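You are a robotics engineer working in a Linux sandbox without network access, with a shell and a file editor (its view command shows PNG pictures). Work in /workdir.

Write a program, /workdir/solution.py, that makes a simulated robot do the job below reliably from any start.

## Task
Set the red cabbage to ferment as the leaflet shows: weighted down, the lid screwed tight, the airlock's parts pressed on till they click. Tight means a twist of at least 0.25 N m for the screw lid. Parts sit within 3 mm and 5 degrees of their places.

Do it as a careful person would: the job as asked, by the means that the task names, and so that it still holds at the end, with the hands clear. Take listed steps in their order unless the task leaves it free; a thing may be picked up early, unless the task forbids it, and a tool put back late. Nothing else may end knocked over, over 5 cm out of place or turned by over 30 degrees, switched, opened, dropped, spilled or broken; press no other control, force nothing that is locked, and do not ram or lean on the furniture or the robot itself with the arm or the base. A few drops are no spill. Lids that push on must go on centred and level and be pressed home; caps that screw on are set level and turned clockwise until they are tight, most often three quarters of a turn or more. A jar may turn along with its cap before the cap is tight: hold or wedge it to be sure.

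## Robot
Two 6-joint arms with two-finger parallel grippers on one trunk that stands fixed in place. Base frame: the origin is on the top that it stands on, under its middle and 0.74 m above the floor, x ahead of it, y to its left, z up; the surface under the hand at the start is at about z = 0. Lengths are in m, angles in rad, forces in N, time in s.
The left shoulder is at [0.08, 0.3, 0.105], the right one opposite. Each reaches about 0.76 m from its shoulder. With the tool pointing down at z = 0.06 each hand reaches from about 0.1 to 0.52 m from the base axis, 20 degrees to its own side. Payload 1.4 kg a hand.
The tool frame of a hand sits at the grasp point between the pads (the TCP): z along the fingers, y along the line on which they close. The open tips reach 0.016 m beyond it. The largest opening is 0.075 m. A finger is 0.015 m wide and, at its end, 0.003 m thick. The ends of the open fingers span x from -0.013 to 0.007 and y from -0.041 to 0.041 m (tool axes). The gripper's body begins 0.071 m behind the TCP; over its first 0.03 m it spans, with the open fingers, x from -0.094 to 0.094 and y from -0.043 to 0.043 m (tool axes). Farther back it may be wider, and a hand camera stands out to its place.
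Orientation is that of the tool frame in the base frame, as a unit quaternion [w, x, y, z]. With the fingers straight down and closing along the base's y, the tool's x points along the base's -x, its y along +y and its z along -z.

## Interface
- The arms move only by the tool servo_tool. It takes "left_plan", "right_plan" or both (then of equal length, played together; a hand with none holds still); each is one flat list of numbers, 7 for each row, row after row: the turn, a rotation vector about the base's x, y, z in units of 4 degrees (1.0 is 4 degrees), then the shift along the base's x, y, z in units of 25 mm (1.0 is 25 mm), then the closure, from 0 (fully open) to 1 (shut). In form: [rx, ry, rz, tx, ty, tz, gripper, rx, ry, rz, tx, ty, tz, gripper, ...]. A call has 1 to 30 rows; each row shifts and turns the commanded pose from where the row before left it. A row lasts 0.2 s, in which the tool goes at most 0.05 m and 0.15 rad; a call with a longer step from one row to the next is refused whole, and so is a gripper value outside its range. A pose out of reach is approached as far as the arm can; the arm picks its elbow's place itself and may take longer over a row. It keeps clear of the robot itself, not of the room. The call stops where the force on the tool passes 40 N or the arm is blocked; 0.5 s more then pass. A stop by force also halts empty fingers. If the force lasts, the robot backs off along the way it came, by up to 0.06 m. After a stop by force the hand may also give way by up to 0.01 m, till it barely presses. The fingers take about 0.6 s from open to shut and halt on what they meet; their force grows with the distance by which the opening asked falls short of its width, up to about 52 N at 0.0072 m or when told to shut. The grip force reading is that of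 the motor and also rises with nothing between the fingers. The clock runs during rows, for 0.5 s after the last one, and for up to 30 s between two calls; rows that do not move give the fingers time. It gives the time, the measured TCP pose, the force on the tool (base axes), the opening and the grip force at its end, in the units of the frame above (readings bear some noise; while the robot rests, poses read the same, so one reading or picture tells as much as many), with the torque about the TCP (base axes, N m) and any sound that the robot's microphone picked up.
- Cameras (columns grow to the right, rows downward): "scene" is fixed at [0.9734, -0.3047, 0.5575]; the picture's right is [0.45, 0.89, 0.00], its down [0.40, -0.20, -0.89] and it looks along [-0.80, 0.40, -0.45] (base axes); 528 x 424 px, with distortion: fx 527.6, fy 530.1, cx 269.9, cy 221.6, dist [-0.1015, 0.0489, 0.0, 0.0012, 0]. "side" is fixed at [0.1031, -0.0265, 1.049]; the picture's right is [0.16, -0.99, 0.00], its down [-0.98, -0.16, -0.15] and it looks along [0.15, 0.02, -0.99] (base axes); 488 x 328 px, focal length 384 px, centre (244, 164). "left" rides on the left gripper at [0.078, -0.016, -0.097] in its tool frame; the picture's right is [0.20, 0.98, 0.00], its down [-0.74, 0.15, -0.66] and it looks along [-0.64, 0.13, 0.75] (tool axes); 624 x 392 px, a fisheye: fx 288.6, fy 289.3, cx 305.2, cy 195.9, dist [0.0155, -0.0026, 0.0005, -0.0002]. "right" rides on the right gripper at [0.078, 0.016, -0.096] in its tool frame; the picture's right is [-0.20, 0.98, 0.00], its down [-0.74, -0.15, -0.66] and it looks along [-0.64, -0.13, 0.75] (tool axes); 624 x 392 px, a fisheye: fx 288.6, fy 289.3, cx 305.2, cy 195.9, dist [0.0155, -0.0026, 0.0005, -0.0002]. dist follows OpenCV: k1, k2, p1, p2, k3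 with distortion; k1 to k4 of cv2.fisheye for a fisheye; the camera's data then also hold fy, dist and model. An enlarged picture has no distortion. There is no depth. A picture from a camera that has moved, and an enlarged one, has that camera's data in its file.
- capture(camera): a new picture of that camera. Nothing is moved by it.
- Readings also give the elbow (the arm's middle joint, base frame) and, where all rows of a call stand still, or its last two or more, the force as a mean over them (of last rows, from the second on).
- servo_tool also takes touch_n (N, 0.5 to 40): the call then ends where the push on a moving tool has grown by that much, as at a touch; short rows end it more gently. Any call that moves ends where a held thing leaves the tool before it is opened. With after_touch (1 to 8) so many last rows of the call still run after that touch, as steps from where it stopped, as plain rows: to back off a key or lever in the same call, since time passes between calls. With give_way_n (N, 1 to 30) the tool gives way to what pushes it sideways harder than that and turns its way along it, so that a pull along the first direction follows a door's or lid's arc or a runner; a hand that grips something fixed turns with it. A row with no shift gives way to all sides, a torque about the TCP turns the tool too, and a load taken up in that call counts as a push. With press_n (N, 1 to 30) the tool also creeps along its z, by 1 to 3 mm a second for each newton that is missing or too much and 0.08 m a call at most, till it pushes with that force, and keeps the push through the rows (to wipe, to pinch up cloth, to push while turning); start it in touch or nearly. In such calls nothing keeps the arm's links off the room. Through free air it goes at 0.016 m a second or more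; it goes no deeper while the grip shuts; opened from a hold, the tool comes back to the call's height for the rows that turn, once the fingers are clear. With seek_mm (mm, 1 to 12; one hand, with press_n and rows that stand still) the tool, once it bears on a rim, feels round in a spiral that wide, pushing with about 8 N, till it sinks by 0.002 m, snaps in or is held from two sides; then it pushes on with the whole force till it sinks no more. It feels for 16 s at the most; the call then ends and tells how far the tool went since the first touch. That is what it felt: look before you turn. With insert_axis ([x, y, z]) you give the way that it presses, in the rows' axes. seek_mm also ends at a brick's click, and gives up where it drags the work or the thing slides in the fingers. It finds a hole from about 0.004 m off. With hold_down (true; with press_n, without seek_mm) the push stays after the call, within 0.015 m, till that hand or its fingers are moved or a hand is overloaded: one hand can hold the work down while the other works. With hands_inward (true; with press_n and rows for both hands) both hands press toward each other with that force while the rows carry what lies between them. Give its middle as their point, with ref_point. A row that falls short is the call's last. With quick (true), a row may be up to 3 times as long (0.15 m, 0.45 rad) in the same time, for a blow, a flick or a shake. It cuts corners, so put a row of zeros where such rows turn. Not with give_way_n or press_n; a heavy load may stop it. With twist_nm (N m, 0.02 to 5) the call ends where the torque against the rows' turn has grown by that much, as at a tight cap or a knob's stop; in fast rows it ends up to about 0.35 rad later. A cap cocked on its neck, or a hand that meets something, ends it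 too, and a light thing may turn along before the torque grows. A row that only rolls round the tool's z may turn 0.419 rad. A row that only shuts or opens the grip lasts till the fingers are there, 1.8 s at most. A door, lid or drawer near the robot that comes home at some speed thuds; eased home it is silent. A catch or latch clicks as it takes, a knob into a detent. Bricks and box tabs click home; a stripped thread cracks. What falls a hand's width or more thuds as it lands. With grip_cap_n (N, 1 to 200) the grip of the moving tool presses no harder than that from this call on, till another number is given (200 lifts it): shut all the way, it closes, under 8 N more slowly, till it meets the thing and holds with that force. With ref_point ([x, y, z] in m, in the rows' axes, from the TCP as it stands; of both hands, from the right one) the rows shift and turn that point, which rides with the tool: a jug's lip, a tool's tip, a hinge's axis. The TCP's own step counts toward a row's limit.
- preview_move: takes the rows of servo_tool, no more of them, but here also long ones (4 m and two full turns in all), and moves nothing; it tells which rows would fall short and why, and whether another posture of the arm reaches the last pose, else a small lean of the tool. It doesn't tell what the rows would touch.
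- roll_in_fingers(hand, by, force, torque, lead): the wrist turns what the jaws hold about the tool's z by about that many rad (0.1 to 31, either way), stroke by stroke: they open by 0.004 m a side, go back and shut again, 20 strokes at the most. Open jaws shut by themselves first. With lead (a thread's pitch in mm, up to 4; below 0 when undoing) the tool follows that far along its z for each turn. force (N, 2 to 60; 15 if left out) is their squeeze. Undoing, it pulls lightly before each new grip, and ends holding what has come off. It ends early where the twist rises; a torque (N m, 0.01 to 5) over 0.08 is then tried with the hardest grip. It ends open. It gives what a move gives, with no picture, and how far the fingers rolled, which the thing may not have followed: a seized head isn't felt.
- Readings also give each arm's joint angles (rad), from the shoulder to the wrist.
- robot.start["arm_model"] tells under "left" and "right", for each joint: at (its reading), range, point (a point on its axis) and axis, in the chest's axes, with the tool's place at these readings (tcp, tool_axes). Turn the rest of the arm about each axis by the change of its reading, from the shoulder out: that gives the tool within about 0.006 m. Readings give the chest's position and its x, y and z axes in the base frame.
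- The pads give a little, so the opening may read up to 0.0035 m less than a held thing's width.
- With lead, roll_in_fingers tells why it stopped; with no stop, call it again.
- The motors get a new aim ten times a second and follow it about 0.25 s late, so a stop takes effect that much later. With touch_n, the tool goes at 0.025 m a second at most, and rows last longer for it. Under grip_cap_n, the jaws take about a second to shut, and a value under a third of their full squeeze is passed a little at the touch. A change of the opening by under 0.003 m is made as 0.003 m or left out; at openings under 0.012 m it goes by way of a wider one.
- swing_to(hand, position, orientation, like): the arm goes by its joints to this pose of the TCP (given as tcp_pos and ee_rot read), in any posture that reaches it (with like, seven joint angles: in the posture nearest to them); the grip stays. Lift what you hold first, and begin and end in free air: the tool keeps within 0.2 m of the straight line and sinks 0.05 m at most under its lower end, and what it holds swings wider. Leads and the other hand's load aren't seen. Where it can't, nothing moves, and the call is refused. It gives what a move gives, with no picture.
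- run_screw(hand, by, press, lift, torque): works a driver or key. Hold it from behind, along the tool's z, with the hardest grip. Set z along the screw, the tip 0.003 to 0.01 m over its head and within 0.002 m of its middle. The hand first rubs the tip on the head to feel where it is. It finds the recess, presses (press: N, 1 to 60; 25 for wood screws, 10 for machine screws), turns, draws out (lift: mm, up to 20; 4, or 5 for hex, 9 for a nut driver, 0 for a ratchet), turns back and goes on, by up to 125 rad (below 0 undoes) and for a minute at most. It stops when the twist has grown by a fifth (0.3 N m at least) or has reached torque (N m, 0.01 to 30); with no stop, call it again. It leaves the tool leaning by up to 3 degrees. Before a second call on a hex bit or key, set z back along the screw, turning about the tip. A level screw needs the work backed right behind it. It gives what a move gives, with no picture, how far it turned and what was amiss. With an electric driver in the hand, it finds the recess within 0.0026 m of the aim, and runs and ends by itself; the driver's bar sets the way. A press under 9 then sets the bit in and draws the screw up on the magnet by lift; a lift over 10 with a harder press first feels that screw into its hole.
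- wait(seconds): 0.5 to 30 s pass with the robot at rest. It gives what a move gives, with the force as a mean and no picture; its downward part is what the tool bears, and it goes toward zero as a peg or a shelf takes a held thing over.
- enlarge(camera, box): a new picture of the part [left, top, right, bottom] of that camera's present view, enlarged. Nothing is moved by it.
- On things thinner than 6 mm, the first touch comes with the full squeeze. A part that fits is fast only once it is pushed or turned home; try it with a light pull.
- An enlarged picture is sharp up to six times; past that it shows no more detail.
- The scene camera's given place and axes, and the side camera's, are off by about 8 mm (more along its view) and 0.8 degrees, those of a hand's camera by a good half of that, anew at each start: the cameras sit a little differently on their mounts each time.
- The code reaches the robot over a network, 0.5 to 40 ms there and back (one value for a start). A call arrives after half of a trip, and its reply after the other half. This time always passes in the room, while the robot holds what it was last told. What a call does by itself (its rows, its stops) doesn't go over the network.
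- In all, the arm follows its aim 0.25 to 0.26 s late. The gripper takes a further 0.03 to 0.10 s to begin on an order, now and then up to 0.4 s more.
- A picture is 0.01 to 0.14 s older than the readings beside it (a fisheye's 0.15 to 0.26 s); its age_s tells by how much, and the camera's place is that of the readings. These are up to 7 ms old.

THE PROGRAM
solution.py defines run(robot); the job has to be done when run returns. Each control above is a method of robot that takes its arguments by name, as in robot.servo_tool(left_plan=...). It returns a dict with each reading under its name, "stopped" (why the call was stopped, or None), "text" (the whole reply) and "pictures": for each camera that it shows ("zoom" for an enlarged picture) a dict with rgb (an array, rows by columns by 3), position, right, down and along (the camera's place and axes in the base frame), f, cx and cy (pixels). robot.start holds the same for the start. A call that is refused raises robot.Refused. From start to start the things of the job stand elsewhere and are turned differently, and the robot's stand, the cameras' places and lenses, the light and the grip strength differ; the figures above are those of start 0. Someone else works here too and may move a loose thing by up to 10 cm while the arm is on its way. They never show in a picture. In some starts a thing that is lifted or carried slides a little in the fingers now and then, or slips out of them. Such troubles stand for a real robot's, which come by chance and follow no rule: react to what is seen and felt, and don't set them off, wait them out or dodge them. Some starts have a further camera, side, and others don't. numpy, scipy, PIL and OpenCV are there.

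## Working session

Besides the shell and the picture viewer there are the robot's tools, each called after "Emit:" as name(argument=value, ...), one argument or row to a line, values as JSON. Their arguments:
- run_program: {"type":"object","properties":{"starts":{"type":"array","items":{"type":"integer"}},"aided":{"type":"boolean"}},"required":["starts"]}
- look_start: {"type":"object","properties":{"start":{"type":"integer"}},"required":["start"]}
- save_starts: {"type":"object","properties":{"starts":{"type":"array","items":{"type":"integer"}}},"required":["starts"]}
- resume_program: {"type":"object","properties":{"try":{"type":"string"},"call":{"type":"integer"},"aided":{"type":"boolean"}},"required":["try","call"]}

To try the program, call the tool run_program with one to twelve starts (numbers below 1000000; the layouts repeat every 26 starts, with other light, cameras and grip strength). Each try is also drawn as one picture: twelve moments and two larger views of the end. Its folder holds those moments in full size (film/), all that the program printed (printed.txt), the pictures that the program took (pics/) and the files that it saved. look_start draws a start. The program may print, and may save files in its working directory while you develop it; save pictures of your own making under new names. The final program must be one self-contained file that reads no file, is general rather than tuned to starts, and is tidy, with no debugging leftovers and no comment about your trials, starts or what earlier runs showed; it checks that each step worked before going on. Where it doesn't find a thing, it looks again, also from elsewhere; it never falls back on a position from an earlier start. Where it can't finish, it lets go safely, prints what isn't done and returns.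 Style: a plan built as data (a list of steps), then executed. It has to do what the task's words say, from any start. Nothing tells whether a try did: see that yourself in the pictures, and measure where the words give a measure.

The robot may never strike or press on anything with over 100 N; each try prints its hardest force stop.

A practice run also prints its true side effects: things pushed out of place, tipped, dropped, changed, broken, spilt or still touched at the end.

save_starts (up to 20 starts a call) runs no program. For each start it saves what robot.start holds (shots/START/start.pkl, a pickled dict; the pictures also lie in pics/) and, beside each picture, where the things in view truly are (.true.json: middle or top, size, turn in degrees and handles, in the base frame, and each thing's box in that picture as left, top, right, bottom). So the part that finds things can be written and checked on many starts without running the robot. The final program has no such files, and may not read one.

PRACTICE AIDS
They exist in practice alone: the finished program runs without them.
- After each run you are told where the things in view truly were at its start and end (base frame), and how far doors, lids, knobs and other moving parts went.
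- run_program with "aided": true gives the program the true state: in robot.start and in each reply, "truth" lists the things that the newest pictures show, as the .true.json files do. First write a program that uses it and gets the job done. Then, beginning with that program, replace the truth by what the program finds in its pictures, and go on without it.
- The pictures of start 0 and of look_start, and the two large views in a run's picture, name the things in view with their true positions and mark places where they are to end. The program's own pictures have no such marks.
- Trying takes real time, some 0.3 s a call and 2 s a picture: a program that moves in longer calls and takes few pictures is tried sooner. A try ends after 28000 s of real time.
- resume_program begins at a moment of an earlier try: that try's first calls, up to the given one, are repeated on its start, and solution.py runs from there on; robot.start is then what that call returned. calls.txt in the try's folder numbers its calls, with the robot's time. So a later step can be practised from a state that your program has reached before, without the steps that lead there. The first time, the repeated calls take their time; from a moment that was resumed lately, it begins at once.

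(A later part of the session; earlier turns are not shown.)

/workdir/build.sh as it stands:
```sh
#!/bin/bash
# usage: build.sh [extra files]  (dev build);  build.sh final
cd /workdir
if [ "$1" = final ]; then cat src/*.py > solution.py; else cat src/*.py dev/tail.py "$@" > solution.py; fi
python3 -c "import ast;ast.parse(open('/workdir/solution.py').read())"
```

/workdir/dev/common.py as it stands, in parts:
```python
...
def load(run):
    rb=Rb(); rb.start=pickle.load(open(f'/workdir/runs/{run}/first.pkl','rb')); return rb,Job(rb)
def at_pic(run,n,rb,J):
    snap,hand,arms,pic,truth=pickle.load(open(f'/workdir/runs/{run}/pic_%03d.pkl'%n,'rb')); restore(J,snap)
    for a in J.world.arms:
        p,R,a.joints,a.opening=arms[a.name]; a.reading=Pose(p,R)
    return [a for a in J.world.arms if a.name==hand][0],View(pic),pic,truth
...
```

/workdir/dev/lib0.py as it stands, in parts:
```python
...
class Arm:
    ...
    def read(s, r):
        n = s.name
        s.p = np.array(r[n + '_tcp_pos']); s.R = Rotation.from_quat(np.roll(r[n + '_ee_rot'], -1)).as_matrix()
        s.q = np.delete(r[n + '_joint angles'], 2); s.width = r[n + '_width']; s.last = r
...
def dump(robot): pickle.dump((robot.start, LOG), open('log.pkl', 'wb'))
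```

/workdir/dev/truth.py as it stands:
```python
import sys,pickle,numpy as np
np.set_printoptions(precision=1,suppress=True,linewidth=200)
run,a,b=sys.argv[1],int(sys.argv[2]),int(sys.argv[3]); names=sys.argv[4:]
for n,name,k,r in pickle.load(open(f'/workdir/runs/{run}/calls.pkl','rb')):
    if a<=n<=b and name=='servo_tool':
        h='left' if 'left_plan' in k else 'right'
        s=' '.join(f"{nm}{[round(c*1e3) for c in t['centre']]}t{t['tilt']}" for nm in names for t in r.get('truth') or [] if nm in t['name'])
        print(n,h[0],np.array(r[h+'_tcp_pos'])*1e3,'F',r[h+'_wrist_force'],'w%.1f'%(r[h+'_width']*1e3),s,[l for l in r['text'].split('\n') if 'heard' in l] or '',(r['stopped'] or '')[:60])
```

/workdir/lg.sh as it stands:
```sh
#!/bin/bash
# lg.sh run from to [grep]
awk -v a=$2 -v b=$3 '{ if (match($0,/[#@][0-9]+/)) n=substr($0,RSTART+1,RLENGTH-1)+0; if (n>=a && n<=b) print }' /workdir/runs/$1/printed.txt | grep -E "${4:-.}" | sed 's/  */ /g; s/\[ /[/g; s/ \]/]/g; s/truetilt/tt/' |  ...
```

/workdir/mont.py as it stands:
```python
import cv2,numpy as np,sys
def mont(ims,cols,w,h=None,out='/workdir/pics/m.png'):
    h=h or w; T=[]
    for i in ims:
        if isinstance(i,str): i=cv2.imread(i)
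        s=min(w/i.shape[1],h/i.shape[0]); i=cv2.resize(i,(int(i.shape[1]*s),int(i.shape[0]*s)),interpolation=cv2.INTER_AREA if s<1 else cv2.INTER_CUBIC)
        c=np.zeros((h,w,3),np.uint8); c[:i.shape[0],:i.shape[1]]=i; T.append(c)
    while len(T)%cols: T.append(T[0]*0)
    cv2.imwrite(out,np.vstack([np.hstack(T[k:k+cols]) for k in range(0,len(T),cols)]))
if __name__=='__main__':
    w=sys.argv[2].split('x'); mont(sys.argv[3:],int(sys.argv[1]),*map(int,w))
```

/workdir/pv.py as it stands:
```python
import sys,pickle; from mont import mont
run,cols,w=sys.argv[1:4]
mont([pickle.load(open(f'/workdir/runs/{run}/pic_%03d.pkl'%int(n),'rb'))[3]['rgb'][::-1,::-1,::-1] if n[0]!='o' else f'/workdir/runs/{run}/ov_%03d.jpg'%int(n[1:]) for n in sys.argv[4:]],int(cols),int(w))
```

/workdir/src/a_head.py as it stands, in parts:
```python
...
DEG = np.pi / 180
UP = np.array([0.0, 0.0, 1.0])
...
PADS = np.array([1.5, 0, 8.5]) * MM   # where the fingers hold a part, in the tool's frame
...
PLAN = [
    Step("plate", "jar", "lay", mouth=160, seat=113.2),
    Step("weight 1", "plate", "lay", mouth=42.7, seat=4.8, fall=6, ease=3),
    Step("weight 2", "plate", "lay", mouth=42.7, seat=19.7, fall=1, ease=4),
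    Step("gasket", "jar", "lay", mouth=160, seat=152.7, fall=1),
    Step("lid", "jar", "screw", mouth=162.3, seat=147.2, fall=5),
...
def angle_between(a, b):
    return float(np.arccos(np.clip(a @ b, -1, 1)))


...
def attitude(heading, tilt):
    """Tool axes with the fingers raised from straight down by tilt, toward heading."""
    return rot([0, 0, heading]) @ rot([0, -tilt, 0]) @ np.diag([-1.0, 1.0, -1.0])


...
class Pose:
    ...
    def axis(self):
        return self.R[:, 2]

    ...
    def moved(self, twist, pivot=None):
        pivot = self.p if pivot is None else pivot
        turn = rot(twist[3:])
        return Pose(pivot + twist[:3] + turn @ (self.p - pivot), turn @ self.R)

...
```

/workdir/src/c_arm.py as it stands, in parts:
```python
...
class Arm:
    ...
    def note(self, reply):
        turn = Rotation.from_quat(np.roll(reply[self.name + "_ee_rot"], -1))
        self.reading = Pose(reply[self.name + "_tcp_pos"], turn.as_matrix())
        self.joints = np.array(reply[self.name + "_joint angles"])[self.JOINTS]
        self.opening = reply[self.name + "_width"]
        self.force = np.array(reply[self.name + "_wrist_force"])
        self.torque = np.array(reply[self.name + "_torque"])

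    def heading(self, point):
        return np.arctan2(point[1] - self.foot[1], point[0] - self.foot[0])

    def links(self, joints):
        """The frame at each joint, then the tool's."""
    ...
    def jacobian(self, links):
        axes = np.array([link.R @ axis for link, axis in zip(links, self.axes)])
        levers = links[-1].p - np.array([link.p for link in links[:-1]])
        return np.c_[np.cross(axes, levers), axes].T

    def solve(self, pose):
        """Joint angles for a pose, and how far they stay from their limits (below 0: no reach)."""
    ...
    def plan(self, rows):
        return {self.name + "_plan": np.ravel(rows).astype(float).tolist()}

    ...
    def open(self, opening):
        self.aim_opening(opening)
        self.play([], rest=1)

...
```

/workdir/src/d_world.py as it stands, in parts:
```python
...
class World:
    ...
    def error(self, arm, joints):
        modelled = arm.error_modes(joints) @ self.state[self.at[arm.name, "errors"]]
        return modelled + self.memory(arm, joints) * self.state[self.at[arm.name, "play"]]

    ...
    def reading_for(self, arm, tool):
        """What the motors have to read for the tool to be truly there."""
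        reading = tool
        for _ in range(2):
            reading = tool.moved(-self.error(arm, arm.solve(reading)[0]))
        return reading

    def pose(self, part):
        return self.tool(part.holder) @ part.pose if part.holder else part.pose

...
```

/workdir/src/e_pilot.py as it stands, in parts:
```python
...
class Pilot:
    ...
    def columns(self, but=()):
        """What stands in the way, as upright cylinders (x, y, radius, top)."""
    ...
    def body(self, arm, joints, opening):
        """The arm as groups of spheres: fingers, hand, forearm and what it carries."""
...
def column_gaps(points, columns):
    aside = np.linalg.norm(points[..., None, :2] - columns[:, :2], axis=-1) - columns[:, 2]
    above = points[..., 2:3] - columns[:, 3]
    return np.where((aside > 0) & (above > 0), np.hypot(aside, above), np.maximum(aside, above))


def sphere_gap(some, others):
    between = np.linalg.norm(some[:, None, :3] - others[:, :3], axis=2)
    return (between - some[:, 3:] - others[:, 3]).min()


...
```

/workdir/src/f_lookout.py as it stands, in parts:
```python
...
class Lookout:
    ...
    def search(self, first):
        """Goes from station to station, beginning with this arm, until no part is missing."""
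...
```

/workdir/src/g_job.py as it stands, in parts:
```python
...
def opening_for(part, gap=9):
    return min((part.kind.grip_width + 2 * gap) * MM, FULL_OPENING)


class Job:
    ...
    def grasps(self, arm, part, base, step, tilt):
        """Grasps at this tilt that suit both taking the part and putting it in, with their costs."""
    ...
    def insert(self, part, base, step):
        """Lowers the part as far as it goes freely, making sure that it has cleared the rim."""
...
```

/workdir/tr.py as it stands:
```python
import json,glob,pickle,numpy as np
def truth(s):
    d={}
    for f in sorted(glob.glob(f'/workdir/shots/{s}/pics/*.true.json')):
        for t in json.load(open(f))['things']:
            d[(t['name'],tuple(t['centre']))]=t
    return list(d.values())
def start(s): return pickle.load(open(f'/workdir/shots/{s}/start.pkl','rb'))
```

```bash
cd /workdir && cat dev/common.py; cat > dev/stiff.py <<'E'
import sys,pickle
exec(''.join(open('/workdir/src/'+f).read() for f in ['a_head.py','b_vision.py','c_arm.py']))
np.set_printoptions(precision=2,suppress=True,linewidth=220)
run,a,b=sys.argv[1],int(sys.argv[2]),int(sys.argv[3])
class R: start=pickle.load(open(f'/workdir/runs/{run}/first.pkl','rb'))
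arm=Arm(R,'right'); cmd=None
for n,name,k,r in pickle.load(open(f'/workdir/runs/{run}/calls.pkl','rb')):
    if a<=n<=b and 'right_plan' in k and name=='servo_tool':
        arm.note(r)
        if cmd is None: cmd=arm.reading
        else:
            for row in np.reshape(k['right_plan'],(-1,7)): cmd=cmd.moved(np.r_[row[3:6]*.025,row[:3]*4*DEG])
        qc=arm.solve(cmd)[0]; qr=arm.solve(arm.reading)[0]; J=arm.jacobian(arm.links(arm.joints))
        tau=-J.T@np.r_[arm.force,arm.torque]
        print(n,'q',arm.joints,'qc4 %.3f'%qc[3],'dq(mrad)',(qc-qr)*1e3,'tau',tau,'F',arm.force,'T',arm.torque)
print(arm.low,arm.high)
E
python3 dev/stiff.py 017_start7 290 306;python3 dev/stiff.py 017_start7 331 347;python3 dev/stiff.py 017_start7 401 417
```

```text
import sys,pickle,time,glob,os; sys.path[:0]=['/workdir','/workdir/dev']
exec(''.join(open(f).read() for f in sorted(glob.glob('/workdir/src/*.py'))+['/workdir/dev/tail.py']))
class Rb:
    Refused=KeyError
def load(run):
    rb=Rb(); rb.start=pickle.load(open(f'/workdir/runs/{run}/first.pkl','rb')); return rb,Job(rb)
def at_pic(run,n,rb,J):
    snap,hand,arms,pic,truth=pickle.load(open(f'/workdir/runs/{run}/pic_%03d.pkl'%n,'rb')); restore(J,snap)
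    for a in J.world.arms:
        p,R,a.joints,a.opening=arms[a.name]; a.reading=Pose(p,R)
    return [a for a in J.world.arms if a.name==hand][0],View(pic),pic,truth
def plot(series,w=380,h=380,lim=None):
    im=np.full((h,w,3),255,np.uint8); cv2.line(im,(w//2,0),(w//2,h),(200,)*3); cv2.line(im,(0,h//2),(w,h//2),(200,)*3); cv2.line(im,(0,h),(w,0),(200,)*3)
    for (x,y),c in series:
        for a,b in zip(x,y): cv2.circle(im,(int(w/2+a/lim*w/2),int(h/2-b/lim*h/2)),2,c,-1)
    return im
290 q [0.96 0.32 1.07 1.2  1.57 0.01] qc4 1.204 dq(mrad) [0. 0. 0. 0. 0. 0.] tau [-0.3   5.14  3.9   0.79  0.16  0.02] F [-0.8 -0.2 13.2] T [-0.16  0.15  0.07]
293 q [0.96 0.31 1.1  1.18 1.57 0.01] qc4 1.245 dq(mrad) [ 0.32 13.43  0.07 61.48  1.23 -0.11] tau [-0.55  8.69  5.73  0.46  0.2   0.03] F [-3.9 -3.6 20.5] T [-0.15  0.05  0.07]
296 q [0.96 0.31 1.11 1.18 1.57 0.01] qc4 1.286 dq(mrad) [  1.04  17.19  -3.65 103.79   1.38   1.39] tau [-0.    7.99  5.42  0.68 -0.03  0.07] F [-2.3 -3.5 18.6] T [ 0.02 -0.07  0.05]
299 q [0.96 0.33 1.1  1.2  1.57 0.01] qc4 1.328 dq(mrad) [  0.87  10.29  12.04 129.15   2.71   0.74] tau [-0.6   9.37  6.33  0.79  0.21  0.  ] F [-3.8 -3.1 21.8] T [ 0.07 -0.12  0.04]
302 q [0.96 0.33 1.11 1.2  1.57 0.01] qc4 1.370 dq(mrad) [  2.27  12.06  10.54 172.1    4.86   2.41] tau [-0.29  9.78  8.05  2.35  0.08  0.04] F [ 0.5  1.7 24.9] T [-0.01 -0.07  0.05]
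305 q [0.96 0.32 1.1  1.19 1.57 0.01] qc4 1.189 dq(mrad) [-1.24 -6.42 -2.14  2.98  1.81 -2.69] tau [-0.28  2.2   1.41 -0.02  0.12  0.06] F [-1.1 -0.8  5.6] T [-0.17  0.11  0.09]
306 q [0.96 0.32 1.1  1.19 1.57 0.01] qc4 1.189 dq(mrad) [-1.05 -4.53 -5.73  1.5   4.43 -0.42] tau [ 0.1   1.21  1.9   1.28 -0.09  0.04] F [2.6 3.3 4.4] T [-0.08 -0.02  0.  ]
[-2.58 -1.54  0.03 -1.54  0.03 -2.06] [3.02 2.06 3.05 1.54 3.11 2.06]
331 q [0.95 0.21 1.16 1.08 1.55 0.01] qc4 1.080 dq(mrad) [0. 0. 0. 0. 0. 0.] tau [-0.1   1.02  2.46  1.98  0.05 -0.06] F [3.6 5.7 5.2] T [-0.05  0.05 -0.04]
334 q [0.95 0.21 1.19 1.06 1.55 0.01] qc4 1.141 dq(mrad) [-0.94 14.23  0.45 79.67  0.43 -1.19] tau [-0.18  3.47  3.93  2.01  0.05 -0.07] F [ 1.7  3.5 10. ] T [-0.01 -0.04 -0.08]
337 q [0.95 0.21 1.19 1.07 1.55 0.01] qc4 1.197 dq(mrad) [ -0.22  19.97   5.14 128.51   1.05   0.28] tau [-0.48  3.97  3.28  1.08  0.16 -0.04] F [-1.4  0.1  9.2] T [ 0.11 -0.15 -0.03]
340 q [0.95 0.21 1.19 1.07 1.55 0.01] qc4 1.253 dq(mrad) [ -1.15  23.92  13.25 178.29   1.43   0.15] tau [-0.61  6.01  5.95  2.58  0.24 -0.05] F [ 0.6  3.4 15.9] T [ 0.05 -0.1  -0.01]
343 q [0.95 0.21 1.19 1.08 1.55 0.  ] qc4 1.310 dq(mrad) [ -1.46  25.56  19.9  228.16   4.51   1.63] tau [-0.17  6.28  5.71  2.28  0.08  0.01] F [ 0.3  1.1 15.3] T [ 0.25 -0.22  0.01]
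346 q [0.95 0.21 1.18 1.07 1.55 0.01] qc4 1.066 dq(mrad) [-0.67 -0.46  4.45 -5.65  0.45 -0.81] tau [ 0.28  0.15  1.73  1.76 -0.11 -0.04] F [4.3 5.2 2.9] T [-0.01  0.03 -0.06]
347 q [0.95 0.21 1.18 1.07 1.55 0.01] qc4 1.066 dq(mrad) [-1.79  0.41  0.05 -2.43  0.33  0.  ] tau [ 0.18 -0.05  0.03  0.06 -0.09  0.02] F [0.5 0.  0. ] T [-0.01 -0.01 -0.01]
[-2.58 -1.54  0.03 -1.54  0.03 -2.06] [3.02 2.06 3.05 1.54 3.11 2.06]
401 q [0.96 0.24 1.01 1.18 1.57 0.  ] qc4 1.183 dq(mrad) [0. 0. 0. 0. 0. 0.] tau [-0.29  0.63  1.21  0.95  0.08  0.  ] F [1.2 2.9 3.1] T [-0.09  0.    0.  ]
404 q [0.96 0.23 1.04 1.17 1.57 0.  ] qc4 1.244 dq(mrad) [ 0.84  8.89 12.21 73.86  0.34  0.76] tau [-0.77  2.42  1.52  0.2   0.29  0.03] F [-2.7 -1.   4.7] T [ 0.08 -0.11  0.09]
407 q [0.96 0.24 1.04 1.18 1.57 0.  ] qc4 1.303 dq(mrad) [  2.17  14.89  14.71 121.92   5.09  -0.64] tau [-0.56  4.74  4.32  1.82  0.21 -0.08] F [-0.4  1.9 12.3] T [ 0.06 -0.06 -0.03]
410 q [0.95 0.24 1.04 1.19 1.57 0.01] qc4 1.361 dq(mrad) [  3.35  17.32  17.08 173.43   6.9   -4.84] tau [-0.13  5.58  5.26  2.3  -0.01 -0.02] F [ 1.1  2.3 15.1] T [-0.03 -0.07 -0.05]
413 q [0.95 0.26 1.03 1.22 1.57 0.01] qc4 1.419 dq(mrad) [  4.22  12.32  26.13 205.83   8.3   -5.39] tau [-0.7   4.88  5.07  2.58  0.3  -0.11] F [ 1.1  4.6 13.9] T [ 0.11 -0.06 -0.02]
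416 q [0.95 0.25 1.02 1.22 1.56 0.01] qc4 1.167 dq(mrad) [  3.03 -15.91  16.54 -50.74  10.87 -12.31] tau [-0.06 -3.47 -3.02 -1.14  0.06 -0.02] F [-0.4 -0.4 -9. ] T [0.02 0.06 0.02]
417 q [0.95 0.24 1.02 1.18 1.57 0.01] qc4 1.167 dq(mrad) [  1.94  -6.1   16.23 -11.03   8.18 -13.45] tau [-0.39 -0.98 -1.2  -0.79  0.23 -0.07] F [-1.6 -0.8 -2.9] T [-0.03  0.13  0.03]
[-2.58 -1.54  0.03 -1.54  0.03 -2.06] [3.02 2.06 3.05 1.54 3.11 2.06]
```

```bash
cd /workdir && python3 dev/truth.py 016_start4 264 300 bung block; W=180 ./lg.sh 016_start4 262 300 '==|!!|#' | sed 's/ T\[[^]]*\]//' | sed -n '14,45p'; W=200 ./lg.sh 016_start3 250 290 | sed 's/ tw\[[^]]*\]\[[^]]*\]//' | uniq -f1 -c | head -30
```

```text
266 l [184.8 198.8 243.5] F [-0.6, 0.7, 2.0] w74.7 bung[251, -141, 39]t0 block[253, -171, 26]t0  
267 r [283.2 -69.5 252.4] F [-0.5, -5.2, -4.9] w43.9 bung[251, -141, 39]t0 block[253, -171, 26]t0  
268 r [ 242.9 -127.8   95.3] F [0.8, 2.7, 0.7] w43.9 bung[251, -141, 39]t0 block[253, -171, 26]t0  
270 r [ 245.6 -123.    74.3] F [0.5, -1.8, 2.3] w43.9 bung[251, -141, 39]t0 block[253, -171, 26]t0  
272 r [ 244.1 -123.6   63.9] F [1.7, -0.7, 2.8] w43.9 bung[251, -141, 39]t0 block[253, -171, 26]t0  
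273 r [ 243.6 -123.5   61.9] F [-1.5, -4.9, 1.2] w43.9 bung[251, -141, 39]t0 block[253, -171, 26]t0  
274 r [ 246.4 -122.1   62. ] F [0.5, -0.4, 0.4] w20.9 bung[254, -139, 39]t0 block[254, -170, 26]t0  
275 r [ 246.4 -122.1   62. ] F [-0.9, -0.6, -0.5] w20.9 bung[254, -139, 39]t0 block[254, -170, 26]t0  
276 r [ 246.2 -122.4   62.1] F [-0.5, -0.1, 0.4] w43.9 bung[254, -139, 39]t0 block[254, -170, 26]t0  
277 r [ 223.7 -230.2  216.3] F [0.2, 2.2, 3.2] w75.0 bung[254, -138, 39]t0 block[254, -169, 26]t0  
278 r [ 219.  -262.   214.5] F [0.8, 2.5, 3.9] w75.0 bung[254, -138, 39]t0 block[254, -169, 26]t0  
282 r [269.1 -99.8 215.4] F [-0.3, -2.2, -2.2] w43.0 bung[254, -138, 39]t0 block[254, -169, 26]t0  
283 r [ 251.  -122.8   96.2] F [-0.8, 0.3, 2.2] w43.0 bung[254, -138, 39]t0 block[254, -169, 26]t0  
285 r [ 246.1 -122.9   74.7] F [-0.2, -0.7, 1.9] w43.0 bung[254, -138, 39]t0 block[254, -169, 26]t0  
287 r [ 246.2 -121.7   63.2] F [0.3, -1.7, 2.7] w43.0 bung[254, -138, 39]t0 block[254, -169, 26]t0  
288 r [ 245.6 -121.    61.9] F [-0.2, -4.1, 2.3] w43.0 bung[254, -138, 39]t0 block[254, -169, 26]t0  
289 r [ 246.9 -121.1   62.1] F [-0.1, 1.0, 1.3] w21.2 bung[255, -138, 39]t1 block[255, -169, 26]t0  
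290 r [ 247.8 -119.7  100. ] F [0.4, 0.3, -3.2] w20.9 bung[256, -136, 77]t1 block[256, -166, 26]t0  
291 r [320.1  75.6 274. ] F [-4.6, -6.3, -6.4] w20.9 bung[324, 67, 242]t5 block[256, -166, 26]t0  
292 r [331.4  94.7 275.8] F [-5.6, -6.5, -6.6] w20.9 bung[337, 86, 243]t0 block[256, -166, 26]t0  
293 r [331.5  94.7 275.9] F [-4.4, -6.0, -5.9] w20.9 bung[337, 86, 243]t0 block[256, -166, 26]t0  
294 r [331.2  94.6 270.9] F [4.7, 7.0, 5.9] w43.9 bung[232, 18, 24]t90 block[256, -166, 26]t0 ['heard: thud'] 
295 r [ 217.1 -260.3  217.8] F [1.3, 2.2, 3.3] w75.0 bung[231, 17, 24]t90 block[256, -166, 26]t0  
297 l [217.1 256.4 208.7] F [1.0, -1.5, 3.0] w74.7 bung[231, 17, 24]t90 block[256, -166, 26]t0  
299 r [ 223.7 -321.4  208.6] F [0.5, 1.5, 4.3] w75.0 bung[231, 17, 24]t90 block[256, -166, 26]t0  
!! SETBACK in carry_out the bung is not between the fingers
 #275 t327/1008 r n2 d[0. 0. 0.] r[0. 0. 0.] -> [246.4 -122.1 62.] w20.9/27 F[-0.9 -0.6 -0.5] 
 #276 t328/1010 r n1 d[0. 0. 0.] r[0. 0. 0.] -> [246.2 -122.4 62.1] w43.9/0 F[-0.5 -0.1 0.4] 
== carry_out after #276 bung cpu 37
 #277 t334/1018 r n30 d[-20.4 -106.7 154.4] r[-10. 13.1 65.6] -> [223.7 -230.2 216.3] w75.0/0 F[0.2 2.2 3.2] 
 #278 t337/1021 r n10 d[-4.7 -31.4 -1.1] r[-4.5 -1.4 24.2] -> [219. -262. 214.5] w75.0/0 F[0.8 2.5 3.9] 
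== choose_grasp after #280 bung cpu 37
 #281 preview_move every row is in reach None
== take after #281 bung cpu 39
 #282 t346/1033 r n30 d[48.9 159.1 1.8] r[22.1 -16. -84.3] -> [269.1 -99.8 215.4] w43.0/0 F[-0.3 -2.2 -2.2] 
 #283 t348/1035 r n9 d[-19.1 -21.4 -120.8] r[-7.3 3.8 -4.8] -> [251. -122.8 96.2] w43.0/0 F[-0.8 0.3 2.2] 
 #285 t350/1039 r n5 d[-3.9 0.4 -21.9] r[0.3 -0.3 -0.4] -> [246.1 -122.9 74.7] w43.0/0 F[-0.2 -0.7 1.9] 
 #287 t352/1043 r n4 d[-0.3 2. -11.4] r[0.4 -0.1 -0.4] -> [246.2 -121.7 63.2] w43.0/0 F[0.3 -1.7 2.7] 
 #288 t352/1045 r n1 d[0.1 0.9 -1.2] r[-0.3 0.2 0.1] -> [245.6 -121. 61.9] w43.0/0 F[-0.2 -4.1 2.3] 
 #289 t354/1054 r n2 d[0. 0. 0.] r[0. 0. 0.] -> [246.9 -121.1 62.1] w21.2/26 F[-0.1 1. 1.3] {'grip_cap_n': 30} 
 #290 t356/1059 r n6 d[-0.8 -1.6 39.9] r[0. -0. 0.] -> [247.8 -119.7 100.] w20.9/26 F[0.4 0.3 -3.2] 
== offer after #290 bung cpu 39
 #291 t362/1069 r n30 d[75. 198.5 172.] r[0.1 -16.7 85.7] -> [320.1 75.6 274.] w20.9/26 F[-4.6 -6.3 -6.4] 
 #292 t364/1073 r n5 d[9.7 16.3 -0.3] r[-1.1 -4.4 11.5] -> [331.4 94.7 275.8] w20.9/26 F[-5.6 -6.5 -6.6] 
!! SETBACK in offer the bung is not between the fingers
!! SETBACK in carry_out the bung is not between the fingers
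 #293 t365/1075 r n2 d[0. 0. 0.] r[0. 0. 0.] -> [331.5 94.7 275.9] w20.9/26 F[-4.4 -6. -5.9] 
 #294 t366/1079 r n1 d[0. 0. 0.] r[0. 0. 0.] -> [331.2 94.6 270.9] w43.9/0 F[4.7 7. 5.9] ['heard: thud']
== carry_out after #294 bung cpu 39
 #295 t370/1082 r n20 d[-110.1 -354.7 -55.2] r[-22.5 2.5 -10.1] -> [217.1 -260.3 217.8] w75.0/0 F[1.3 2.2 3.3] 
 #297 t374/1087 l n11 d[34.7 57. -32.7] r[20.2 4.5 -7.1] -> [217.1 256.4 208.7] w74.7/0 F[1. -1.5 3.] 
 #299 t378/1092 r n16 d[5. -60.1 -9.1] r[-26.1 -2.4 37.6] -> [223.7 -321.4 208.6] w75.0/0 F[0.5 1.5 4.3] 
      1  @250 r lid ok s0.67 x1 at[261.5 44.2 159.6] lean[0.4 -0.3] err[4.6 -1.9 0.5] tt 0 yaw 151.0
      1  @250 r jar ok s0.65 x4 at[260.5 44.4 11.8] lean[0. 0.] err[3.5 -1.6 -0.5] tt 0 yaw -89.0
      1 == release after #250 lid cpu 31
      1  #251 t291/838 r n1 d[0. 0. 0.] r[0. 0. 0.] -> [260.6 45.4 204.9] w48.1/0 F[-0.2 0.7 1.7] T[0.01, -0.03, -0.04] 
      1  #252 t292/839 r n5 d[-0.9 -1.6 26.4] r[0. -0. 0.] -> [259.4 44.3 230.8] w48.1/0 F[-3.8 -6.3 -5.5] T[0.07, -0.04, -0.04] 
      1  @253 l jar ok s0.64 x2 at[260.4 44.6 11.8] lean[0. 0.] err[3.4 -1.4 -0.5] tt 0 yaw -88.0
      1  @253 l lid ok s0.73 x3 at[261.2 43.6 159.2] lean[0.5 -0.5] err[4.4 -2.6 0.1] tt 0 yaw 152.0
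      1  @254 r jar ok s0.63 x1 at[260.5 44.3 11.8] lean[0. 0.] err[3.5 -1.7 -0.5] tt 0 yaw -88.0
      1  @254 r lid ok s0.64 x5 at[260.9 44.3 159.7] lean[0.4 -0.2] err[4. -1.8 0.6] tt 0 yaw 152.0
      1 == carry_out after #254 ring cpu 31
      1 == choose_grasp after #254 ring cpu 31
     19  #255 preview_move left hand would fall short: row 3 (row 3: the arm would meet the robot's body; short by 0. None
      4  #274 preview_move right hand would fall short: row 2, 3 (row 2: the arm would meet the other arm; short by 0 None
      1  #278 preview_move right hand would fall short: row 3 (row 3: the arm would meet the other arm; short by 0.00 None
      5  #279 preview_move right hand would fall short: row 2, 3 (row 2: the arm would meet the other arm; short by 0 None
      1  #284 preview_move every row is in reach None
      1  grasp right tilt 50 spin 115
      1 == take after #284 ring cpu 35
      1 !! SETBACK in take no free way for the hand
      1 !! SETBACK in carry_out no free way for the hand
      1 no free way for the hand
      1 == carry_out after #284 ring cpu 35
      1 == choose_grasp after #284 ring cpu 35
      6  #285 preview_move left hand would fall short: row 3 (row 3: the arm would meet the robot's body; short by 0. None
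```

```bash
cd /workdir && python3 pv.py 017_start7 4 400 o374 o379 o380 o392 o341 o342 o300 o301
```

```text
(no output)
```

View /workdir/pics/m.png

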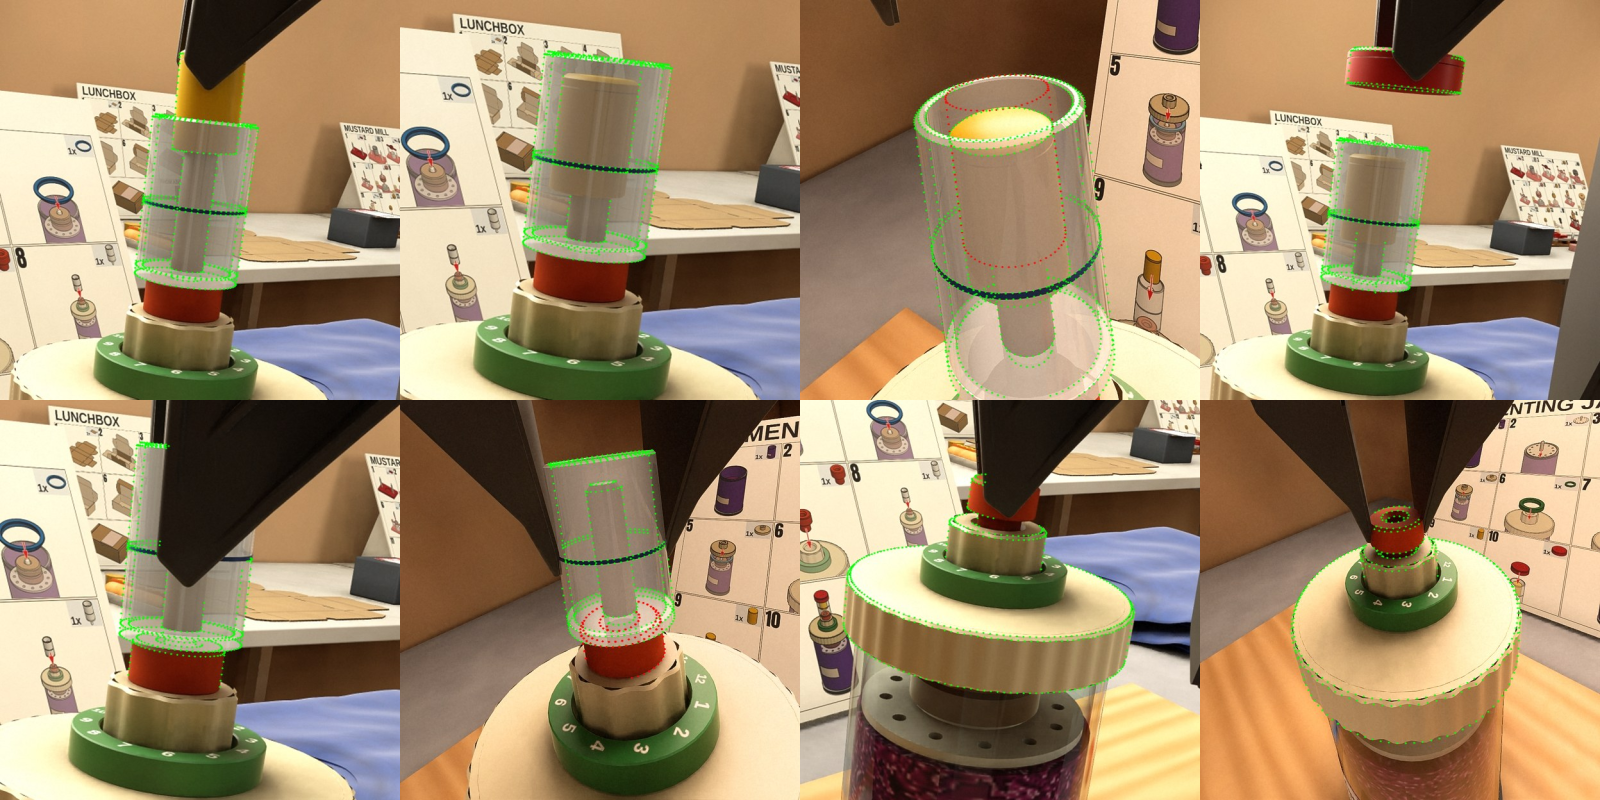

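```bash
cd /workdir && cat dev/s6.py; python3 - <<'E'
import pickle
for n,name,k,r in pickle.load(open('/workdir/runs/016_start3/calls.pkl','rb')):
    if 255<=n<=274: print(n,r['text'][20:260])
E
grep -h -A1 preview runs/01[0-5]_start3/printed.txt | head -20
```

```text
exec(open('/workdir/dev/common.py').read())
from mont import mont
run=sys.argv[1]; rb,J=load(run); W=J.world; ims=[]
for arg in sys.argv[2:]:
    n,*names=arg.split(':'); a,v,pic,T=at_pic(run,int(n),rb,J); im=np.ascontiguousarray(pic['rgb'][...,::-1]); W.strain(a) if os.environ.get('STRAIN') else 0
    for nm in names:
        p=W.parts[nm.replace('_',' ')]; t=time.time(); m,rows,d=W.compare(a,v,p); seen=(W.camera(a).inverse()@W.pose(p)).moved(m.twist)
        for u in v.project(v.outline(p.shape,seen,W.screens(a,p),9)[0]): cv2.circle(im,tuple(int(x*8) for x in u),7,(0,255,0),-1,cv2.LINE_AA,3)
        print(n,nm,'s%.2f x%.0f'%(m.support,m.twist@np.linalg.solve(d,m.twist)),m.twist[:3]*1e3,m.twist[3:]/DEG,'sd',np.sqrt(np.diag(d))[:3]*1e3,'%.2fs'%(time.time()-t))
        if m.support>.3: W.absorb(m,rows,d)
    ims.append(im[::-1,::-1])
mont(ims,min(3,len(ims)),624)
255  short: row 3 (row 3: the arm would meet the robot's body; short by 0.023 m and 0.122 rad; no clear posture reaches the last pose from here; it does with the tool turned by [-0.087, 0.244, 0.0] rad about the base axes)
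256  short: row 3 (row 3: the arm would meet the robot's body; short by 0.033 m and 0.175 rad; no clear posture reaches the last pose from here; it does with the tool turned by [-0.087, 0.244, 0.0] rad about the base axes)
257  short: row 3 (row 3: the arm would meet the robot's body; short by 0.037 m and 0.227 rad; no clear posture reaches the last pose from here; it does with the tool turned by [-0.279, 0.436, 0.0] rad about the base axes)
258  short: row 3 (row 3: the arm would meet the robot's body; short by 0.054 m and 0.209 rad; no clear posture reaches the last pose from here; it does with the tool turned by [0.07, 0.471, -0.227] rad about the base axes)
259  short: row 3 (row 3: the arm would meet the robot's body; short by 0.068 m and 0.593 rad; no clear posture reaches the last pose from here; it does with the tool turned by [-0.227, 0.436, 0.157] rad about the base axes)
260  short: row 3 (row 3: the arm would meet the robot's body; short by 0.056 m and 0.209 rad; no clear posture reaches the last pose from here; it does with the tool turned by [0.07, 0.489, -0.175] rad about the base axes)
261  short: row 3 (row 3: the arm would meet the robot's body; short by 0.067 m and 0.576 rad; no clear posture reaches the last pose from here; it does with the tool turned by [-0.227, 0.454, 0.14] rad about the base axes)
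262  short: row 3 (row 3: the arm would meet the robot's body; short by 0.062 m and 0.279 rad; no clear posture reaches the last pose from here; it does with the tool turned by [0.122, 0.209, 0.087] rad about the base axes)
263  short: row 3 (row 3: the arm would meet the robot's body; short by 0.068 m and 0.628 rad; no clear posture reaches the last pose from here; it does with the tool turned by [-0.314, 0.401, 0.14] rad about the base axes)
264  short: row 3 (row 3: the arm would meet the robot's body; short by 0.052 m and 0.244 rad; no clear posture reaches the last pose from here; it does with the tool turned by [0.087, 0.227, -0.087] rad about the base axes)
265  short: row 3 (row 3: the arm would meet the robot's body; short by 0.068 m and 0.576 rad; no clear posture reaches the last pose from here; it does with the tool turned by [-0.227, 0.436, 0.192] rad about the base axes)
266  short: row 3 (row 3: the arm would meet the robot's body; short by 0.05 m and 0.209 rad; no clear posture reaches the last pose from here; it does with the tool turned by [0.035, 0.227, -0.14] rad about the base axes)
267  short: row 3 (row 3: the arm would meet the robot's body; short by 0.048 m and 0.087 rad; no clear posture reaches the last pose from here; it does with the tool turned by [-0.14, 0.471, -0.175] rad about the base axes)
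268  short: row 3 (row 3: the arm would meet the robot's body; short by 0.052 m and 0.367 rad; no clear posture reaches the last pose from here; it does with the tool turned by [-0.367, 0.367, 0.017] rad about the base axes)
269  short: row 3 (row 3: the arm would meet the robot's body; short by 0.045 m and 0.279 rad; no clear posture reaches the last pose from here; it does with the tool turned by [-0.279, 0.436, 0.017] rad about the base axes)
270  short: row 3 (row 3: the arm would meet the robot's body; short by 0.037 m and 0.035 rad; no clear posture reaches the last pose from here; it does with the tool turned by [-0.227, 0.436, -0.175] rad about the base axes)
271  short: row 3 (row 3: the arm would meet the robot's body; short by 0.065 m and 0.611 rad; no clear posture reaches the last pose from here; it does with the tool turned by [-0.314, 0.384, 0.157] rad about the base axes)
272  short: row 3 (row 3: the arm would meet the robot's body; short by 0.047 m and 0.244 rad; no clear posture reaches the last pose from here; it does with the tool turned by [0.087, 0.227, -0.122] rad about the base axes)
273  short: row 3 (row 3: the arm would meet the robot's body; short by 0.043 m and 0.035 rad; no clear posture reaches the last pose from here; it does with the tool turned by [0.175, 0.471, -0.157] rad about the base axes)
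274 l short: row 2, 3 (row 2: the arm would meet the other arm; short by 0.068 m and 0.07 rad; no clear posture reaches the last pose from here; it does with the tool turned by [0.401, 0.262, 0.209] rad about the base axes)
```

```bash
cd /workdir && export OMP_NUM_THREADS=1 OPENBLAS_NUM_THREADS=1; cat dev/s2.py; cat > dev/s7.py <<'E'
exec(open('/workdir/dev/common.py').read())
run,n,name=sys.argv[1],int(sys.argv[2]),sys.argv[3]; rb,J=load(run); W=J.world; at_pic(run,n,rb,J)
step=[s for s in PLAN if s.part==name][0]; part,base=W.parts[name],W.parts[step.base]
arm=min(W.arms,key=lambda a: np.linalg.norm(a.foot-part.pose.p)); print(arm.foot, part.pose.p*1e3, 'heading',arm.heading(part.pose.p)/DEG); print(arm.points*1e3, arm.axes, arm.tool.p*1e3, arm.mount.p*1e3)
opts=[]
for tilt in np.arange(10,61,5)*DEG: opts+=J.grasps(arm,part,base,step,tilt)
for c,g in sorted(opts,key=lambda o:o[0]):
    tool=part.pose@g.hold; q,room=arm.solve(W.reading_for(arm,tool)); groups,ua=J.pilot.body(arm,q,opening_for(part))
    cols=J.pilot.columns([part])[2:4]
    print('%.2f tilt %.0f spin %.0f'%(c,angle_between(g.hold.axis,-UP)/DEG,np.arctan2(g.hold.axis[1],g.hold.axis[0])/DEG),'q',q/DEG,'base gaps',np.array([(column_gaps(s,cols)-s[:,3:]).min() for s in groups])*1e3,'ua %.0f'%(sphere_gap(groups[1],ua)*1e3), 'err', W.error(arm,q)[:3]*1e3, W.error(arm,q)[3:]/DEG)
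E
python3 dev/s7.py 016_start3 254 ring
```

```text
import sys,pickle,time,glob; sys.path[:0]=['/workdir','/workdir/dev']
exec(''.join(open(f).read() for f in sorted(glob.glob('/workdir/src/*.py'))))
np.set_printoptions(precision=2,suppress=True,linewidth=200)
import tr
from vis0 import NAMES
class Rb: Refused=KeyError; preview_move=lambda s,**k: dict(text='')
for s in map(int,sys.argv[1:]):
    rb=Rb(); rb.start=tr.start(s); J=Job(rb); W=J.world; k=1
    for t in tr.truth(s):
        if t['name'] in NAMES:
            n=NAMES[t['name']]
            if n=='weight': n+=' %d'%k; k+=1
            p=W.parts[n]; W.put(p,Pose([*t['centre'][:2],t['foot_top_z'][0]]),spread(MM,MM)); W.welcome(p)
    if W.missing(): print(s,'missing',[p.name for p in W.missing()]); continue
    for a in W.arms:
        a.reading=Pose([0.26, 0.33 * a.side, 0.21], attitude(0, 22 * DEG)); a.joints=a.solve(a.reading)[0]
    out=[]; t0=time.time()
    for st in PLAN:
        p,b=W.parts[st.part],W.parts[st.base]
        try:
            g=J.choose_grasp(p,b,st); tool=p.pose@g.hold; q=g.arm.solve(tool)[0]
            G=J.pilot.gaps(g.arm,[q],opening_for(p),[p])[0]; G[1]=1
            out.append('%s:%s t%.0f h%.0f g%.0f o%.1f'%(p.name[:4],g.arm.name[0],angle_between(g.hold.axis,-UP)/DEG,(np.arctan2(g.hold.axis[1],g.hold.axis[0])-g.arm.heading(p.pose.p))/DEG,G.min()*1e3,J.pilot.obscurity(g.arm,tool+12*MM*UP,p)))
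        except Setback as e: out.append(str(e))
        p.pose=Pose(b.pose.outer(st.seat*MM*UP)); p.fitted=True
    print(s,W.parts['jar'].pose.p[:2],' | '.join(out),'%.0fs'%(time.time()-t0))
[0.1 0.3 0. ] [171.9 270.7  12.1] heading -14.701991652402157
[[ 60.  300.   64. ]
 [ 80.  299.9 104.9]
 [190.5 299.3 344.7]
 [441.4 298.  370.9]
 [481.4 297.8 297.2]
 [442.2 297.7 261.6]] [[ 0.  0. -1.]
 [ 0.  1.  0.]
 [ 0.  1.  0.]
 [ 0.  1.  0.]
 [ 1. -0.  0.]
 [-0.  0.  1.]] [399.2 296.4 130.3] [ 78.7 -16.7 -96.6]
3.34 tilt 20 spin 21 q [ 18.7 -45.2 153.3  57.7 102.4  38.4] base gaps [11.5 16.1 50.9] ua 9 err [ 3.2 -3.   0.1] [-0.1 -1.4 -0. ]
3.99 tilt 25 spin 21 q [ 25.  -50.  155.   58.5 107.5  43.6] base gaps [ 6.4  9.4 43.6] ua 3 err [ 3.  -3.6  0.3] [-0.3 -1.4 -0. ]
4.19 tilt 20 spin 33 q [ 20.3 -43.  152.5  59.7 105.7  52. ] base gaps [ 3.6 12.5 51.7] ua 5 err [ 3.4 -2.9 -0.1] [-0.1 -1.3 -0.1]
4.33 tilt 25 spin -99 q [  -1.5  -30.9  148.4   68.8   65.1 -101.2] base gaps [ 1.  13.5 57.8] ua 6 err [-0.   0.8 -0.7] [ 0.4 -1.5 -0.1]
4.33 tilt 25 spin 69 q [ 30.3 -32.6 149.   69.3 114.4 100.6] base gaps [ 1.  13.5 54.9] ua 6 err [ 3.1 -2.4 -0.9] [-0.4 -1.1 -0.1]
4.70 tilt 20 spin -99 q [  5.8 -33.  148.7  66.9  69.7 -93. ] base gaps [ 0.3 13.  58.7] ua 5 err [ 0.1  0.1 -0.5] [ 0.2 -1.6 -0.1]
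4.70 tilt 20 spin 69 q [ 22.6 -34.7 149.3  67.4 109.8  92.1] base gaps [ 0.3 13.  55.9] ua 5 err [ 3.6 -1.9 -0.7] [-0.3 -1.2 -0.1]
4.72 tilt 20 spin 81 q [ 22.6 -31.9 148.2  69.9 109.2 104.8] base gaps [ 0.3 13.  57.6] ua 7 err [ 3.5 -1.5 -0.9] [-0.3 -1.2 -0.1]
4.72 tilt 30 spin 9 q [ 27.3 -59.1 157.9  57.8 107.   32.9] base gaps [10.9 -0.3 35.2] ua 1 err [ 2.7 -4.1  0.9] [-0.4 -1.4 -0. ]
4.72 tilt 20 spin -111 q [   6.2  -30.4  147.6   69.4   70.3 -105.3] base gaps [ 0.3 13.  60.4] ua 7 err [ 0.1  0.5 -0.7] [ 0.1 -1.6 -0.1]
4.80 tilt 30 spin 69 q [ 37.4 -29.3 148.5  71.4 118.4 109.2] base gaps [ 0.3 13.5 54.3] ua 7 err [ 2.6 -2.8 -1.1] [-0.5 -1.1 -0.1]
4.83 tilt 30 spin -99 q [  -8.4  -27.7  147.9   70.9   61.2 -109.5] base gaps [ 0.3 13.5 57.4] ua 7 err [-0.3  1.3 -1. ] [ 0.5 -1.5 -0.1]
4.86 tilt 20 spin -75 q [  5.9 -38.7 150.9  61.8  71.  -67.5] base gaps [-1.4 10.7 55.3] ua 3 err [ 0.5 -0.7 -0.2] [ 0.2 -1.6 -0.1]
4.87 tilt 20 spin 45 q [ 21.5 -40.5 151.5  62.1 108.   65.6] base gaps [-1.4 10.7 52.9] ua 3 err [ 3.5 -2.7 -0.3] [-0.2 -1.3 -0.1]
4.89 tilt 25 spin 33 q [ 27.7 -46.  153.8  60.8 111.4  58.7] base gaps [-0.8  7.  45.6] ua 0 err [ 3.1 -3.6  0. ] [-0.3 -1.3 -0. ]
4.96 tilt 20 spin -63 q [  6.5 -41.4 152.   59.5  73.1 -54.4] base gaps [ 3.6  1.9 53.7] ua 3 err [ 0.8 -1.2  0. ] [ 0.2 -1.6 -0. ]
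5.00 tilt 25 spin 81 q [ 29.6 -28.6 147.4  71.9 113.  112.9] base gaps [ 1.  13.3 58.7] ua 8 err [ 3.  -1.9 -1.1] [-0.4 -1.1 -0.1]
5.03 tilt 25 spin -111 q [  -0.5  -27.2  146.8   71.4   66.5 -113.1] base gaps [ 1.  13.3 61.7] ua 8 err [-0.1  1.1 -1. ] [ 0.3 -1.5 -0.1]
5.09 tilt 25 spin -63 q [ -0.8 -44.  153.3  60.5  67.4 -61. ] base gaps [-0.8  3.4 47.5] ua 0 err [ 0.8 -0.5  0.1] [ 0.4 -1.6 -0. ]
```

```bash
cd /workdir && cat > dev/x.py <<'E'
import re
def experiment(job, spy):
    out = []
    for arm in job.world.arms:
      for z, closure in ((.02, 0), (.02, .6), (.064, .3)) if arm.name == 'left' else ((.064, .3),):
        for tilt in (-15, 0, 10, 20, 35, 45):
            line = []
            for turn in range(-120, 121, 20):
                arm.closure = closure; h0 = -arm.side * 20 * DEG; R = attitude(h0 + turn * DEG, tilt * DEG); rs = np.arange(.215, .084, -.005)
                poses = [Pose(arm.foot + [r * np.cos(h0), r * np.sin(h0), z] - R @ PADS, R) for r in rs]
                post = np.linspace(arm.joints, arm.solve(poses[0])[0], 4)[1:-1]
                rows = arm.rows([arm.links(j)[-1] for j in post] + poses, arm.reading, np.inf)
                try: text = spy.r.preview_move(**arm.plan(rows))['text']
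                except spy.Refused as e: text = 'fall short: row 3 ' + str(e)
                m = re.search(r'fall short: row ([\d, ]+)', text); bad = [int(x) - 3 for x in re.findall(r'\d+', m.group(1)) if int(x) >= 3] if m else []
                rmin = rs[bad[0]] + .005 if bad else rs[-1]; out.append((arm.name, z, closure, tilt, turn, rmin, text)); line.append('%3.0f%s' % (rmin * 1e3, 'b' if 'body' in text else 'j' if bad else ' '))
            print(arm.name, z, closure, '%3d' % tilt, ' '.join(line))
    pickle.dump(out, open('oracle.pkl', 'wb'))
E
./build.sh dev/x.py; python3 - <<'E'
import sys; sys.path.insert(0,'/workdir')
import tr,numpy as np
for s in range(26):
    T={t['name']:np.array(t['centre']) for t in tr.truth(s)}; st=tr.start(s); f={h:np.array(st['arm_model'][h]['point'][0])[:2] for h in('left','right')}
    print(s,' '.join('%s %.0f'%(n[-4:],1e3*np.linalg.norm(T[n][:2]-f[h])) for n,h in(('month ring','left'),('silicone gasket','left'),('airlock cup','right'),('rubber bung','right'),('red cabbage jar','right'),('red cabbage jar','left')) if n in T))
E
```

```text
0 ring 191 sket 234  cup 192 bung 223  jar 458  jar 362
1 ring 188 sket 230  cup 214 bung 242  jar 473  jar 359
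2 ring 216 sket 254  cup 218 bung 247  jar 478  jar 380
3 ring 114 sket 184  cup 117 bung 155  jar 399  jar 321
4 ring 186 sket 226  cup 219 bung 249  jar 480  jar 354
5 ring 186 sket 232  cup 180 bung 212  jar 448  jar 362
6 ring 185 sket 225  cup 198 bung 230  jar 467  jar 353
7 ring 156 sket 216  cup 169 bung 198  jar 431  jar 350
8 ring 145 sket 197  cup 131 bung 172  jar 417  jar 330
9 ring 189 sket 241  cup 206 bung 230  jar 458  jar 372
10 ring 161 sket 208  cup 157 bung 193  jar 435  jar 340
11 ring 164 sket 201  cup 172 bung 211  jar 454  jar 329
12 ring 115 sket 190  cup 139 bung 170  jar 408  jar 326
13 ring 168 sket 215  cup 217 bung 244  jar 472  jar 346
14 ring 169 sket 222  cup 159 bung 191  jar 429  jar 354
15 ring 131 sket 197  cup 145 bung 177  jar 416  jar 333
16 ring 144 sket 192  cup 174 bung 209  jar 448  jar 326
17 ring 137 sket 190  cup 170 bung 204  jar 443  jar 324
18 ring 221 sket 265  cup 221 bung 245  jar 472  jar 392
19 ring 148 sket 191  cup 164 bung 202  jar 445  jar 322
20 ring 164 sket 216  cup 210 bung 236  jar 464  jar 349
21 ring 196 sket 237  cup 158 bung 195  jar 436  jar 364
22 ring 127 sket 176  cup 157 bung 197  jar 440  jar 309
23 ring 163 sket 215  cup 186 bung 216  jar 449  jar 347
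24 ring 156 sket 207  cup 171 bung 204  jar 443  jar 338
25 ring 168 sket 218  cup 165 bung 198  jar 436  jar 349
```

Emit:
run_program(
  starts=[3],
  aided=true,
)

```text
start 3: the program ran to its end; ended at 13 s after 312 calls; force stops 0; side effects: none; picture: runs/018_start3/film.png
truly, at the start (base frame, m): red cabbage jar middle [0.257, 0.047, 0.092], turned -89.0 degrees; press plate middle [0.331, 0.163, 0.034], turned -89.0 degrees; stoneware weight middle [0.347, 0.271, 0.02], turned -89.0 degrees; stoneware weight middle [0.262, 0.27, 0.02], turned -89.0 degrees; silicone gasket middle [0.181, 0.161, 0.017], turned -89.0 degrees; month ring middle [0.17, 0.271, 0.017], turned -89.0 degrees; airlock float middle [0.236, -0.253, 0.028], turned -89.0 degrees; screw lid middle [0.33, -0.206, 0.034], turned -89.0 degrees; rubber bung middle [0.156, -0.178, 0.039], turned -89.0 degrees; airlock cup middle [0.157, -0.235, 0.056], turned -89.0 degrees; airlock cap middle [0.23, -0.172, 0.018], turned -89.0 degrees; airlock block middle [0.156, -0.208, 0.026], turned -89.0 degrees; blue t-shirt middle [0.249, -0.528, 0.044], its own corners (two of the hem, then the upper outer ends) [[0.258, -0.622, 0.003], [0.231, -0.518, 0.002], [0.378, -0.609, 0.012], [0.19, -0.597, 0.001]], the middle of its top edge [0.282, -0.418, 0.005], 12% lying open; cabbage leaflet middle [0.553, 0.035, 0.133], turned -99.0 degrees; folded blue t-shirt middle [0.567, -0.511, 0.009], turned -1.0 degrees; folded blue t-shirt middle [0.572, -0.528, 0.029], turned 1.0 degrees
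truly, at the end (base frame, m): red cabbage jar middle [0.257, 0.047, 0.092], turned -89.0 degrees; press plate middle [0.331, 0.163, 0.034], turned -89.0 degrees; stoneware weight middle [0.347, 0.271, 0.02], turned -89.0 degrees; stoneware weight middle [0.262, 0.27, 0.02], turned -89.0 degrees; silicone gasket middle [0.181, 0.161, 0.017], turned -89.0 degrees; month ring middle [0.17, 0.271, 0.017], turned -89.0 degrees; airlock float middle [0.236, -0.253, 0.028], turned -89.0 degrees; screw lid middle [0.33, -0.206, 0.034], turned -89.0 degrees; rubber bung middle [0.156, -0.178, 0.039], turned -89.0 degrees; airlock cup middle [0.157, -0.235, 0.056], turned -89.0 degrees; airlock cap middle [0.23, -0.172, 0.018], turned -89.0 degrees; airlock block middle [0.156, -0.208, 0.026], turned -89.0 degrees; blue t-shirt middle [0.249, -0.528, 0.044], its own corners (two of the hem, then the upper outer ends) [[0.258, -0.622, 0.003], [0.231, -0.518, 0.002], [0.378, -0.609, 0.012], [0.19, -0.597, 0.001]], the middle of its top edge [0.282, -0.418, 0.005], 12% lying open; cabbage leaflet middle [0.553, 0.035, 0.133], turned -99.0 degrees; folded blue t-shirt middle [0.567, -0.511, 0.009], turned -1.0 degrees; folded blue t-shirt middle [0.572, -0.528, 0.029], turned 1.0 degrees
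------------------------------------------------------------------------------------------------------------------------------------------------------------------------------------------------------------------------------------------------------------------------------------------------------------------------------------------------------------------------------------------------------------------------------------------------------------------------------------------------------------------------------------------------------------------------------------------------------------------------------------------------------------------------------------------------------------------------------------------------------------------------------------------------------------------------------------------------------------------------------------------------------------------------------------------------------------------------------------------------------------------------------------------------------------------------------------------------------------------------------------------------------------------------------------------------------------------------------------------------------------------------------------------------------------------------------------------------------------------------------------------------------------------------------------------------------------------------------------------------------------------------------------------------------------------------------------------------------------------------------------------------------------------------------------------------------------------------------------------------------------------------------------------------------------------------------------------------------------------------------------------------------------------------------------------------------------------------------------------------------------------------------------------------------------------------------------------------------------------------------------------------------------------------------------------------------------------------------------------------------------------------------------------------------------------------------------------------------------------------------------------------------------------------------------------------------------------------------------------------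---------------------------------------------------------------------------------------------------
```

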